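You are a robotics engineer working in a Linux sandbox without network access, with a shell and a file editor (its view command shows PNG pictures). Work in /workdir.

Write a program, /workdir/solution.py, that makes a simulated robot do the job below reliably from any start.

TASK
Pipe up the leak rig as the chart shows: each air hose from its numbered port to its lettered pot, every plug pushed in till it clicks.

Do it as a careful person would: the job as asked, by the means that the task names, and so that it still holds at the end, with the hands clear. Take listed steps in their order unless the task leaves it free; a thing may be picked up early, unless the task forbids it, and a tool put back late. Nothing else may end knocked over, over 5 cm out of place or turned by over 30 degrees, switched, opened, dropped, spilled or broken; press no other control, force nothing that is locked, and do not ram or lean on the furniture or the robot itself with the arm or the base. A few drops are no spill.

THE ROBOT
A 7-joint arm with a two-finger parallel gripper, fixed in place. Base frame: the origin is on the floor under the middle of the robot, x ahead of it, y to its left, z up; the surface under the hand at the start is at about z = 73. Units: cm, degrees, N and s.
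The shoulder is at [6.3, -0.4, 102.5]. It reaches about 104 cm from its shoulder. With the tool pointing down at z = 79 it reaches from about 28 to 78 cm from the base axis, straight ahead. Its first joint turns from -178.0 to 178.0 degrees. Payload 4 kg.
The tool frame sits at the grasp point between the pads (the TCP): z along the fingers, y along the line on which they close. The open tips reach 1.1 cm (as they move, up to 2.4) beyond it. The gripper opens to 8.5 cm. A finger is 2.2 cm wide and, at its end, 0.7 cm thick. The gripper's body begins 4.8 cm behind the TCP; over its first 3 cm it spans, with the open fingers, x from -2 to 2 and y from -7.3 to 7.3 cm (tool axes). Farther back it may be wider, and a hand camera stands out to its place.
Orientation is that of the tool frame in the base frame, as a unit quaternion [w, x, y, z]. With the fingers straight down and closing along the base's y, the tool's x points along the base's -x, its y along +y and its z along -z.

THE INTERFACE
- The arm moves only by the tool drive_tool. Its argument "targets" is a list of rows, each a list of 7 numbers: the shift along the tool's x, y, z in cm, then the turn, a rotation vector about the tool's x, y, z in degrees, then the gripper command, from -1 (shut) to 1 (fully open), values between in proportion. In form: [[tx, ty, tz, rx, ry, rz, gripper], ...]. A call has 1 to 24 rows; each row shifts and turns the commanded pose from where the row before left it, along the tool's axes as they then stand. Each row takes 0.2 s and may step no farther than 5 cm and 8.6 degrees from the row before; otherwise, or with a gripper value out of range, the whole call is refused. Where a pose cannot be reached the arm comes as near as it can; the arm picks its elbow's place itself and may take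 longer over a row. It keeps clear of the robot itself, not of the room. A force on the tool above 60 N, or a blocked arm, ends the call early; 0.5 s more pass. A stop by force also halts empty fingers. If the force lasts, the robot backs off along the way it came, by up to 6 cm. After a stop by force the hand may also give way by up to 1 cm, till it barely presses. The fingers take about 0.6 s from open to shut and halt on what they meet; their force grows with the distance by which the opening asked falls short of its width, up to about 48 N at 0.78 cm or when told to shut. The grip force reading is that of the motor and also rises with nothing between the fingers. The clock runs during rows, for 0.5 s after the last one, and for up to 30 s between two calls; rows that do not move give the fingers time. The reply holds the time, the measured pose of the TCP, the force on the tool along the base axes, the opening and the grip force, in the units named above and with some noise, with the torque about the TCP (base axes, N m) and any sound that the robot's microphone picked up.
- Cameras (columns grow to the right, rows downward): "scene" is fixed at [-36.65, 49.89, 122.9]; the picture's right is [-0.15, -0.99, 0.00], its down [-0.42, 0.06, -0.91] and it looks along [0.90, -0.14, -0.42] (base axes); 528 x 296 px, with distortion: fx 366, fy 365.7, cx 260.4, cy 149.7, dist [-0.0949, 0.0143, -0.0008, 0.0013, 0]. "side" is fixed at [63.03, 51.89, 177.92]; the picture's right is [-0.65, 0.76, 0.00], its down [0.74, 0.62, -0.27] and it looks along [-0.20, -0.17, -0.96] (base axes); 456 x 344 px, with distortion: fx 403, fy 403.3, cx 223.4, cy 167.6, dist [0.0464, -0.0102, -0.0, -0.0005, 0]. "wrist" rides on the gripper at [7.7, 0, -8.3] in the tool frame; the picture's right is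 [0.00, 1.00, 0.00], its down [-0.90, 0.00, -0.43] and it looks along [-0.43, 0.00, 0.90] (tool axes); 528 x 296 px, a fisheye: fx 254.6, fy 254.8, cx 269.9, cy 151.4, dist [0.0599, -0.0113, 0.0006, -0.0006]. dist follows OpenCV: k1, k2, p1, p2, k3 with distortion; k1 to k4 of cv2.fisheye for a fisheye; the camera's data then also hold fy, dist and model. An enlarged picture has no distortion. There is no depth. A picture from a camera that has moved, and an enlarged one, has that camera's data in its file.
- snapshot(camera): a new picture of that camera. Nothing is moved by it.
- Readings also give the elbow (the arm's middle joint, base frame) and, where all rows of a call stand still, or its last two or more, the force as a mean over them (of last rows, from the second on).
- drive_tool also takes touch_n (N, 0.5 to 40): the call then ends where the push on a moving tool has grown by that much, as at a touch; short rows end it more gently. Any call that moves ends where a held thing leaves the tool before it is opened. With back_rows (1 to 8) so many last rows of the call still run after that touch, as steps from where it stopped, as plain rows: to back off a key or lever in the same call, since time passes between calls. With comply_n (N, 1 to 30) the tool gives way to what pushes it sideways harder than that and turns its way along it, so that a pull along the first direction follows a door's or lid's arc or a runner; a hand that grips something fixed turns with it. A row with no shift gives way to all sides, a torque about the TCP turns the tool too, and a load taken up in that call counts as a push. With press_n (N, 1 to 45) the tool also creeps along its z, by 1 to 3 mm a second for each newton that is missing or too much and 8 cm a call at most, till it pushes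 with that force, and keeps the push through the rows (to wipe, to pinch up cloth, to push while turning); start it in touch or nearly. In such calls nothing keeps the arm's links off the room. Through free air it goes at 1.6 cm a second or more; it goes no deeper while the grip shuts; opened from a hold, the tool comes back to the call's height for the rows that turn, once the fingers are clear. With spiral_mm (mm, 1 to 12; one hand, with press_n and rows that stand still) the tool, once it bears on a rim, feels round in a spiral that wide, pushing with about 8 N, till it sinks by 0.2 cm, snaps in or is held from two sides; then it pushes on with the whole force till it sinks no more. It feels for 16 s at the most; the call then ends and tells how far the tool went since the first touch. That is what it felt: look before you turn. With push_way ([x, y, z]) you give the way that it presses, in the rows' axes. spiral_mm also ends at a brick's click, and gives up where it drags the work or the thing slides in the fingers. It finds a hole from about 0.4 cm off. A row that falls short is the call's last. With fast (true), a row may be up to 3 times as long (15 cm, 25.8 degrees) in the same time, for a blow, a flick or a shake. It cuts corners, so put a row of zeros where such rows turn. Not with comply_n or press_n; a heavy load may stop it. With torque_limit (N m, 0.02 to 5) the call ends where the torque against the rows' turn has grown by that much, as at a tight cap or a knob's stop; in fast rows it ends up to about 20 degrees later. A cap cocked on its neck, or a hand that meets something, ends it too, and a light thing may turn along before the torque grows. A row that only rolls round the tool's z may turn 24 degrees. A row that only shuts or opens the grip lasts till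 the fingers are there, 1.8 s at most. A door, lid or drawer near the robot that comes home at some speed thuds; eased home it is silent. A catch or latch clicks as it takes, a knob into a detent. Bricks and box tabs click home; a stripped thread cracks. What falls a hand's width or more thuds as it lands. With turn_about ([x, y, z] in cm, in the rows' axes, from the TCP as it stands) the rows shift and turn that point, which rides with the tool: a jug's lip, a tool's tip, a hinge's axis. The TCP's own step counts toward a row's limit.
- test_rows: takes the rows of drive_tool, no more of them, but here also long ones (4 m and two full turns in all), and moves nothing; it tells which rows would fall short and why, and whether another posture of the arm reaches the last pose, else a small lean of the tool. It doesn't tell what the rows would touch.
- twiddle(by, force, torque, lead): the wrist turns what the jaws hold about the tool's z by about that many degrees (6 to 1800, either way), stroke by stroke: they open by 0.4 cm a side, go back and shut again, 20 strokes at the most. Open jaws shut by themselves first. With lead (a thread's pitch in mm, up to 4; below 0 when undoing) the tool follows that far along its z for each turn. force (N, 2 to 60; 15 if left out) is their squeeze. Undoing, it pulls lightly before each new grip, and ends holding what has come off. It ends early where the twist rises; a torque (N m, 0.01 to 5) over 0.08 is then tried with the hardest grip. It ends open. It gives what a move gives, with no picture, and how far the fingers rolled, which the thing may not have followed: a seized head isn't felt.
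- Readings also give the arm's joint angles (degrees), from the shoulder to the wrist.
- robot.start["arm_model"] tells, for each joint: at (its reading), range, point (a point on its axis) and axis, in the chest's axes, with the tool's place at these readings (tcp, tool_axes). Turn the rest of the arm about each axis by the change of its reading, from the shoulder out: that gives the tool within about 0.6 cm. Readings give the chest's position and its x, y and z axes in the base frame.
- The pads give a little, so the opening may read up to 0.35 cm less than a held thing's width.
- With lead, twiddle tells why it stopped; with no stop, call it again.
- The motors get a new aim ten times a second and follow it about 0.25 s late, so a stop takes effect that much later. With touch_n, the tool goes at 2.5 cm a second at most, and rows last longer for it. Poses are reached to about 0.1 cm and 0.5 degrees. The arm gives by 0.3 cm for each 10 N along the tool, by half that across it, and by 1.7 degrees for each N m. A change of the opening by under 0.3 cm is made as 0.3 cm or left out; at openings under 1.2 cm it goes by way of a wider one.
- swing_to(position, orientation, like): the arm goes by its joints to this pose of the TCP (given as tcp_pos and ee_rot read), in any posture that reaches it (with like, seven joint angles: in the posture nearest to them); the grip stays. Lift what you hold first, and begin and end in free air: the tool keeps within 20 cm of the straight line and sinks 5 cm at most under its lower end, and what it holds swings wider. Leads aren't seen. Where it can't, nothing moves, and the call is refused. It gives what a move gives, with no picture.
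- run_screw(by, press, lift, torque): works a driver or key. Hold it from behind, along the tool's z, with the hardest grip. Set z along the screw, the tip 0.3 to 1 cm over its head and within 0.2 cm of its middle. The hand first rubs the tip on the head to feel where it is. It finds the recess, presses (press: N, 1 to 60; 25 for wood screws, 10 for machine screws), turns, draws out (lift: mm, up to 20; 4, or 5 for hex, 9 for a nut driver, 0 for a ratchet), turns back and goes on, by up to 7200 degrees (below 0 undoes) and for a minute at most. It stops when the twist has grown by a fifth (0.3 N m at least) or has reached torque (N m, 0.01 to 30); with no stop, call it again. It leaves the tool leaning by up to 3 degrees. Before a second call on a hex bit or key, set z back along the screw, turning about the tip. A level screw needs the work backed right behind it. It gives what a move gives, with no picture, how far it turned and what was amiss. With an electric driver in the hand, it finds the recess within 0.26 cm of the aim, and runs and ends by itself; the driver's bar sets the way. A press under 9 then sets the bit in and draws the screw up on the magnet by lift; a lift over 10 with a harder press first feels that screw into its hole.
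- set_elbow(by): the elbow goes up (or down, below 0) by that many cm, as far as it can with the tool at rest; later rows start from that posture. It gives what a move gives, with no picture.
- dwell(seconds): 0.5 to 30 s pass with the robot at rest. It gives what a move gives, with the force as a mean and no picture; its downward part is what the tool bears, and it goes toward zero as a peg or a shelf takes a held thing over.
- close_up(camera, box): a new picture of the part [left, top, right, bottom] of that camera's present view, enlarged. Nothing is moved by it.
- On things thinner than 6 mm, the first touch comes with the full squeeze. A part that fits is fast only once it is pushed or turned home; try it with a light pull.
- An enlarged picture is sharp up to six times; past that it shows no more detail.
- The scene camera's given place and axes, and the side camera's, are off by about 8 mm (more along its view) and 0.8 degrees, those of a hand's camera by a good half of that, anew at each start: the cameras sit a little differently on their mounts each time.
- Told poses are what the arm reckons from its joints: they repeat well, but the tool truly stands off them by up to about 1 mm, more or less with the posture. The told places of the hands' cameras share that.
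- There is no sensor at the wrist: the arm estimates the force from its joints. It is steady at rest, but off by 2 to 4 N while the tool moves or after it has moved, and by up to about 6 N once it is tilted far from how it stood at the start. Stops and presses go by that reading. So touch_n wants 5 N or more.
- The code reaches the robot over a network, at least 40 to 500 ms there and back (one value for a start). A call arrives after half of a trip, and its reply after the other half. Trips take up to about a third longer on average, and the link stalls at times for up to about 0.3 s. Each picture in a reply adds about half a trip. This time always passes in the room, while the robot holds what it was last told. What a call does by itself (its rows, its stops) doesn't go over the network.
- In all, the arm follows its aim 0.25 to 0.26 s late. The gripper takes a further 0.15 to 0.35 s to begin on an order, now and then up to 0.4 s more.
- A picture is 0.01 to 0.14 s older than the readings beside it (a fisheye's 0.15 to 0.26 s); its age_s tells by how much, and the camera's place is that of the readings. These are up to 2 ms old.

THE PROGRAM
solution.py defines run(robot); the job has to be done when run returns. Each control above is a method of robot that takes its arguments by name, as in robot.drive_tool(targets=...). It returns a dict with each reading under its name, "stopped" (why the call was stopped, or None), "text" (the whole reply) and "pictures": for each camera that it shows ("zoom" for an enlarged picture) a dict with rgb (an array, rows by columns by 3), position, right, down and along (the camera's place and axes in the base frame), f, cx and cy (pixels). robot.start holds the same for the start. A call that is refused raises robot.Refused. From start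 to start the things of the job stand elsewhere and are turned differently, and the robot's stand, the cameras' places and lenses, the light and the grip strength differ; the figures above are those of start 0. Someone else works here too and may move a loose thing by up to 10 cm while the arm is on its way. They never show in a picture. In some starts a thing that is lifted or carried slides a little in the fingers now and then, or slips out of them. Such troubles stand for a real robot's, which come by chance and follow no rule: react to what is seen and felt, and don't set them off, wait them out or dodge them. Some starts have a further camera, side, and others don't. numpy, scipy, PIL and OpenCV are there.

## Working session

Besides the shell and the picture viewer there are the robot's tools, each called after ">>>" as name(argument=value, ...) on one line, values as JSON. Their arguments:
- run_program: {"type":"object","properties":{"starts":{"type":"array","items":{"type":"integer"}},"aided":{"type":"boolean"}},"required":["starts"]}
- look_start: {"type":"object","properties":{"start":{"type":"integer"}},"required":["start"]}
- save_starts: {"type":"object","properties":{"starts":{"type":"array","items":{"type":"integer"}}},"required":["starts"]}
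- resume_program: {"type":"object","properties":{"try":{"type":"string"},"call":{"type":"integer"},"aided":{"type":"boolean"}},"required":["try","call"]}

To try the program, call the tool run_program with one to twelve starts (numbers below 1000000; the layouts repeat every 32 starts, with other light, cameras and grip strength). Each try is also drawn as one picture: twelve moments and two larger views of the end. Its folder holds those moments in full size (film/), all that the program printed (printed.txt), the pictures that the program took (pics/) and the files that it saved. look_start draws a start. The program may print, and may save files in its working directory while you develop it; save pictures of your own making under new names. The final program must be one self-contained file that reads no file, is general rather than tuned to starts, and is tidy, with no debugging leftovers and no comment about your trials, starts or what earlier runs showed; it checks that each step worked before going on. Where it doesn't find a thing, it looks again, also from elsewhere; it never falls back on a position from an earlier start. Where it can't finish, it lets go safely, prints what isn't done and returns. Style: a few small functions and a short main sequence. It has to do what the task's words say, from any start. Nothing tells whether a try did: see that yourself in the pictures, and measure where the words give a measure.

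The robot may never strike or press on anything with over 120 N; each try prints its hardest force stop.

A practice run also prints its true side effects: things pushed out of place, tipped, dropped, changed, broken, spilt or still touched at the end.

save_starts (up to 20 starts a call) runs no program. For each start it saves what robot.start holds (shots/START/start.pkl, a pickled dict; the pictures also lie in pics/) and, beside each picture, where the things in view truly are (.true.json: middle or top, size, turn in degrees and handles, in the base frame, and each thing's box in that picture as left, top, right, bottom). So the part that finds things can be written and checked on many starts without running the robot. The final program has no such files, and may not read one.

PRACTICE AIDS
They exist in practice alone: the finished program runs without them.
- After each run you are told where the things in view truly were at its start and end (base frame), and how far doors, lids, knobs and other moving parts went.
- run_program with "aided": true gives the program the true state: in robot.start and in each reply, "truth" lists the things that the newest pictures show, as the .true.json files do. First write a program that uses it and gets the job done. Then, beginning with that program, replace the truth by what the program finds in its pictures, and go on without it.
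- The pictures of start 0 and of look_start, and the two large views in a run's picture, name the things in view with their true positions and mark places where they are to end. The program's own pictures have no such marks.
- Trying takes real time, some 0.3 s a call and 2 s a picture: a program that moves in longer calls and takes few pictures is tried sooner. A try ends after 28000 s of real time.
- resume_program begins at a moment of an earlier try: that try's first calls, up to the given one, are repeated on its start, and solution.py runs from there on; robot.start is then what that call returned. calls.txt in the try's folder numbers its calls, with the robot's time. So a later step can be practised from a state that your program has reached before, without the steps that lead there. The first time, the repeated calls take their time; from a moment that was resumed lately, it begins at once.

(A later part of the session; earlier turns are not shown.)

View /workdir/runs/052_start6165/film.png

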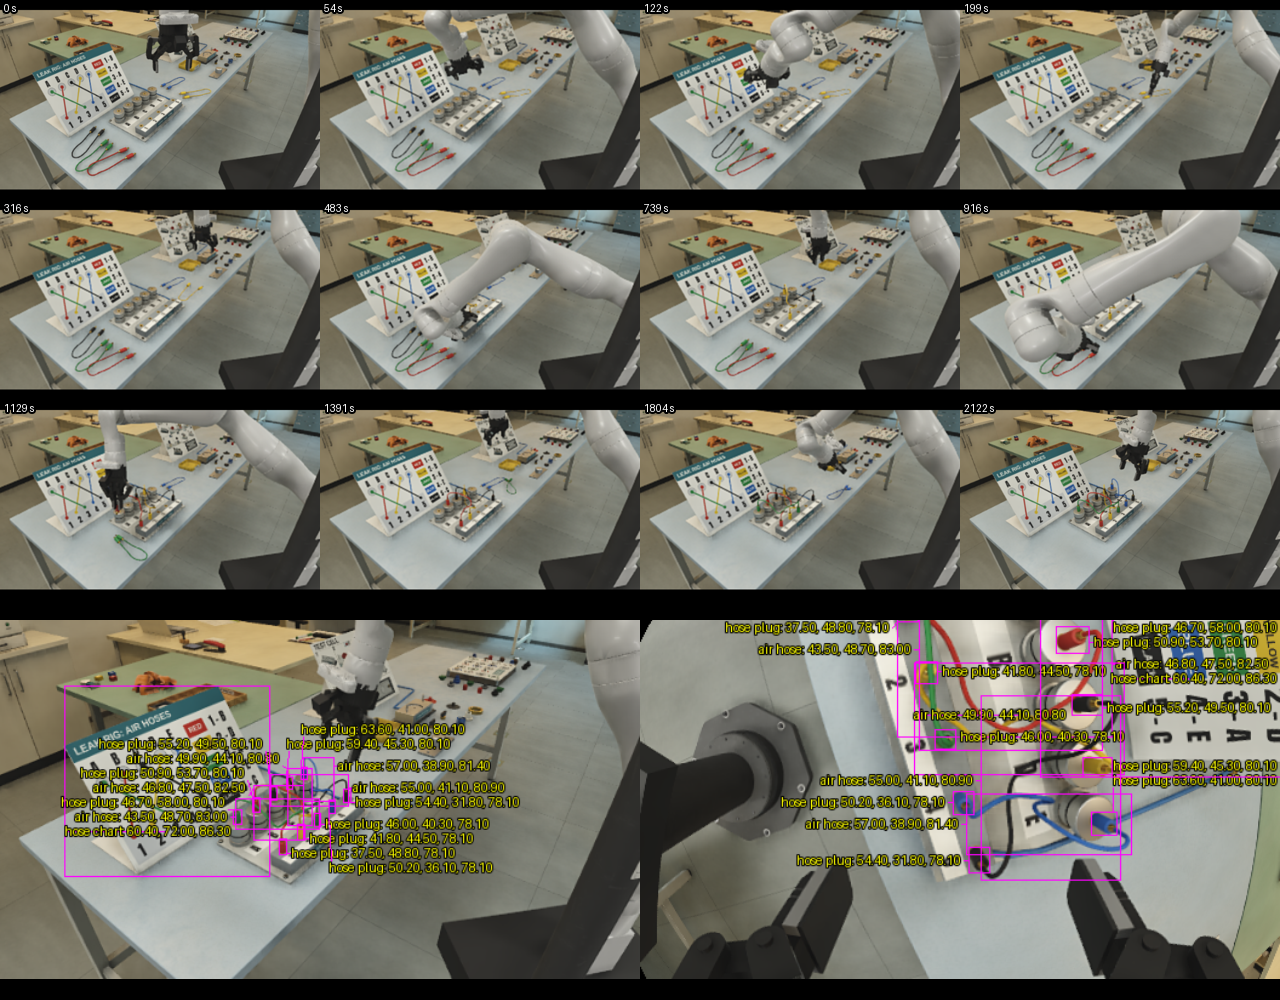

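View /workdir/runs/052_start6172/film.png

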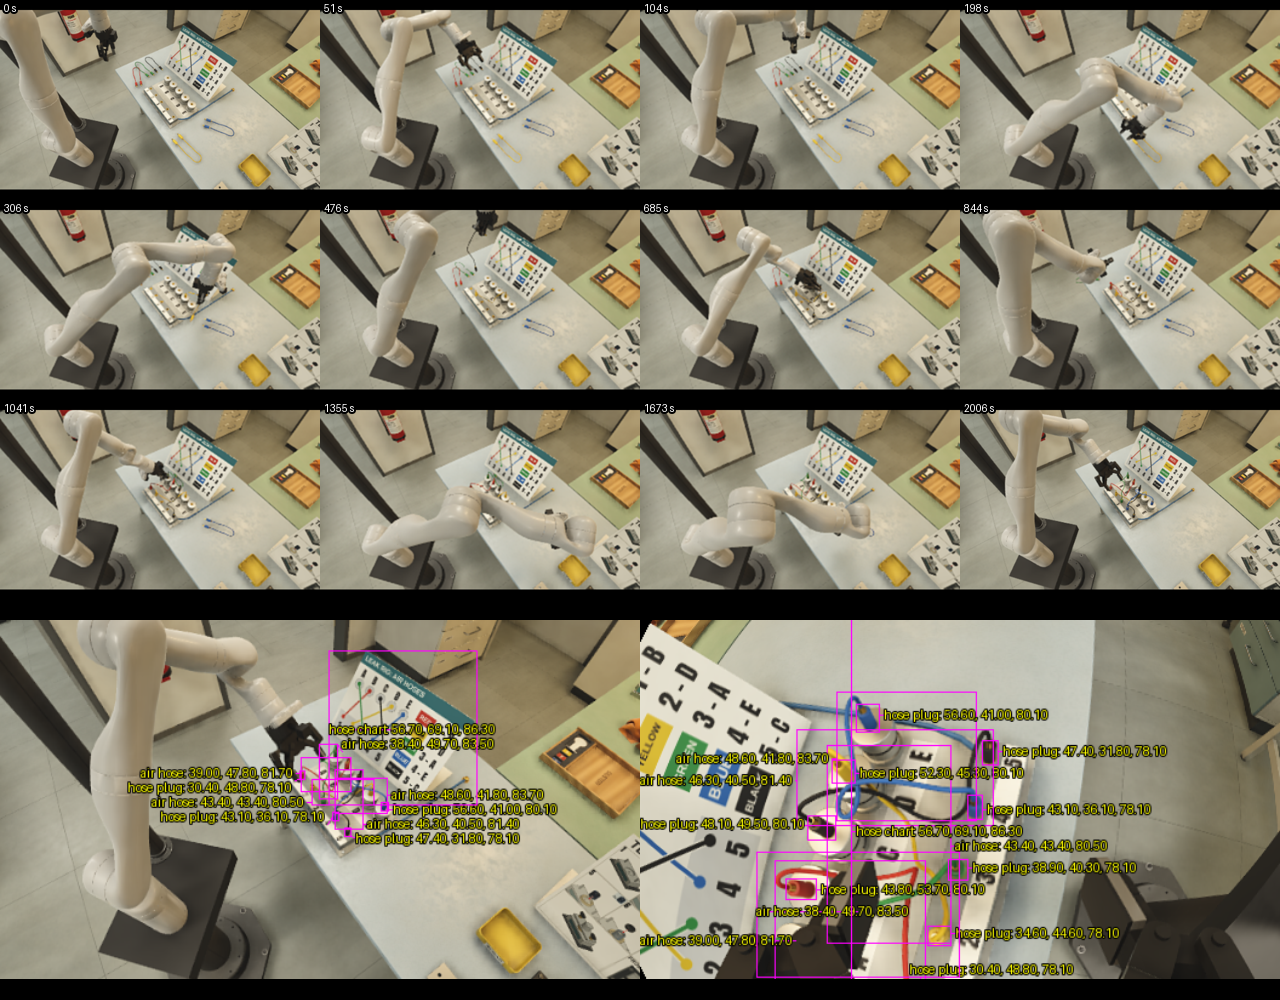

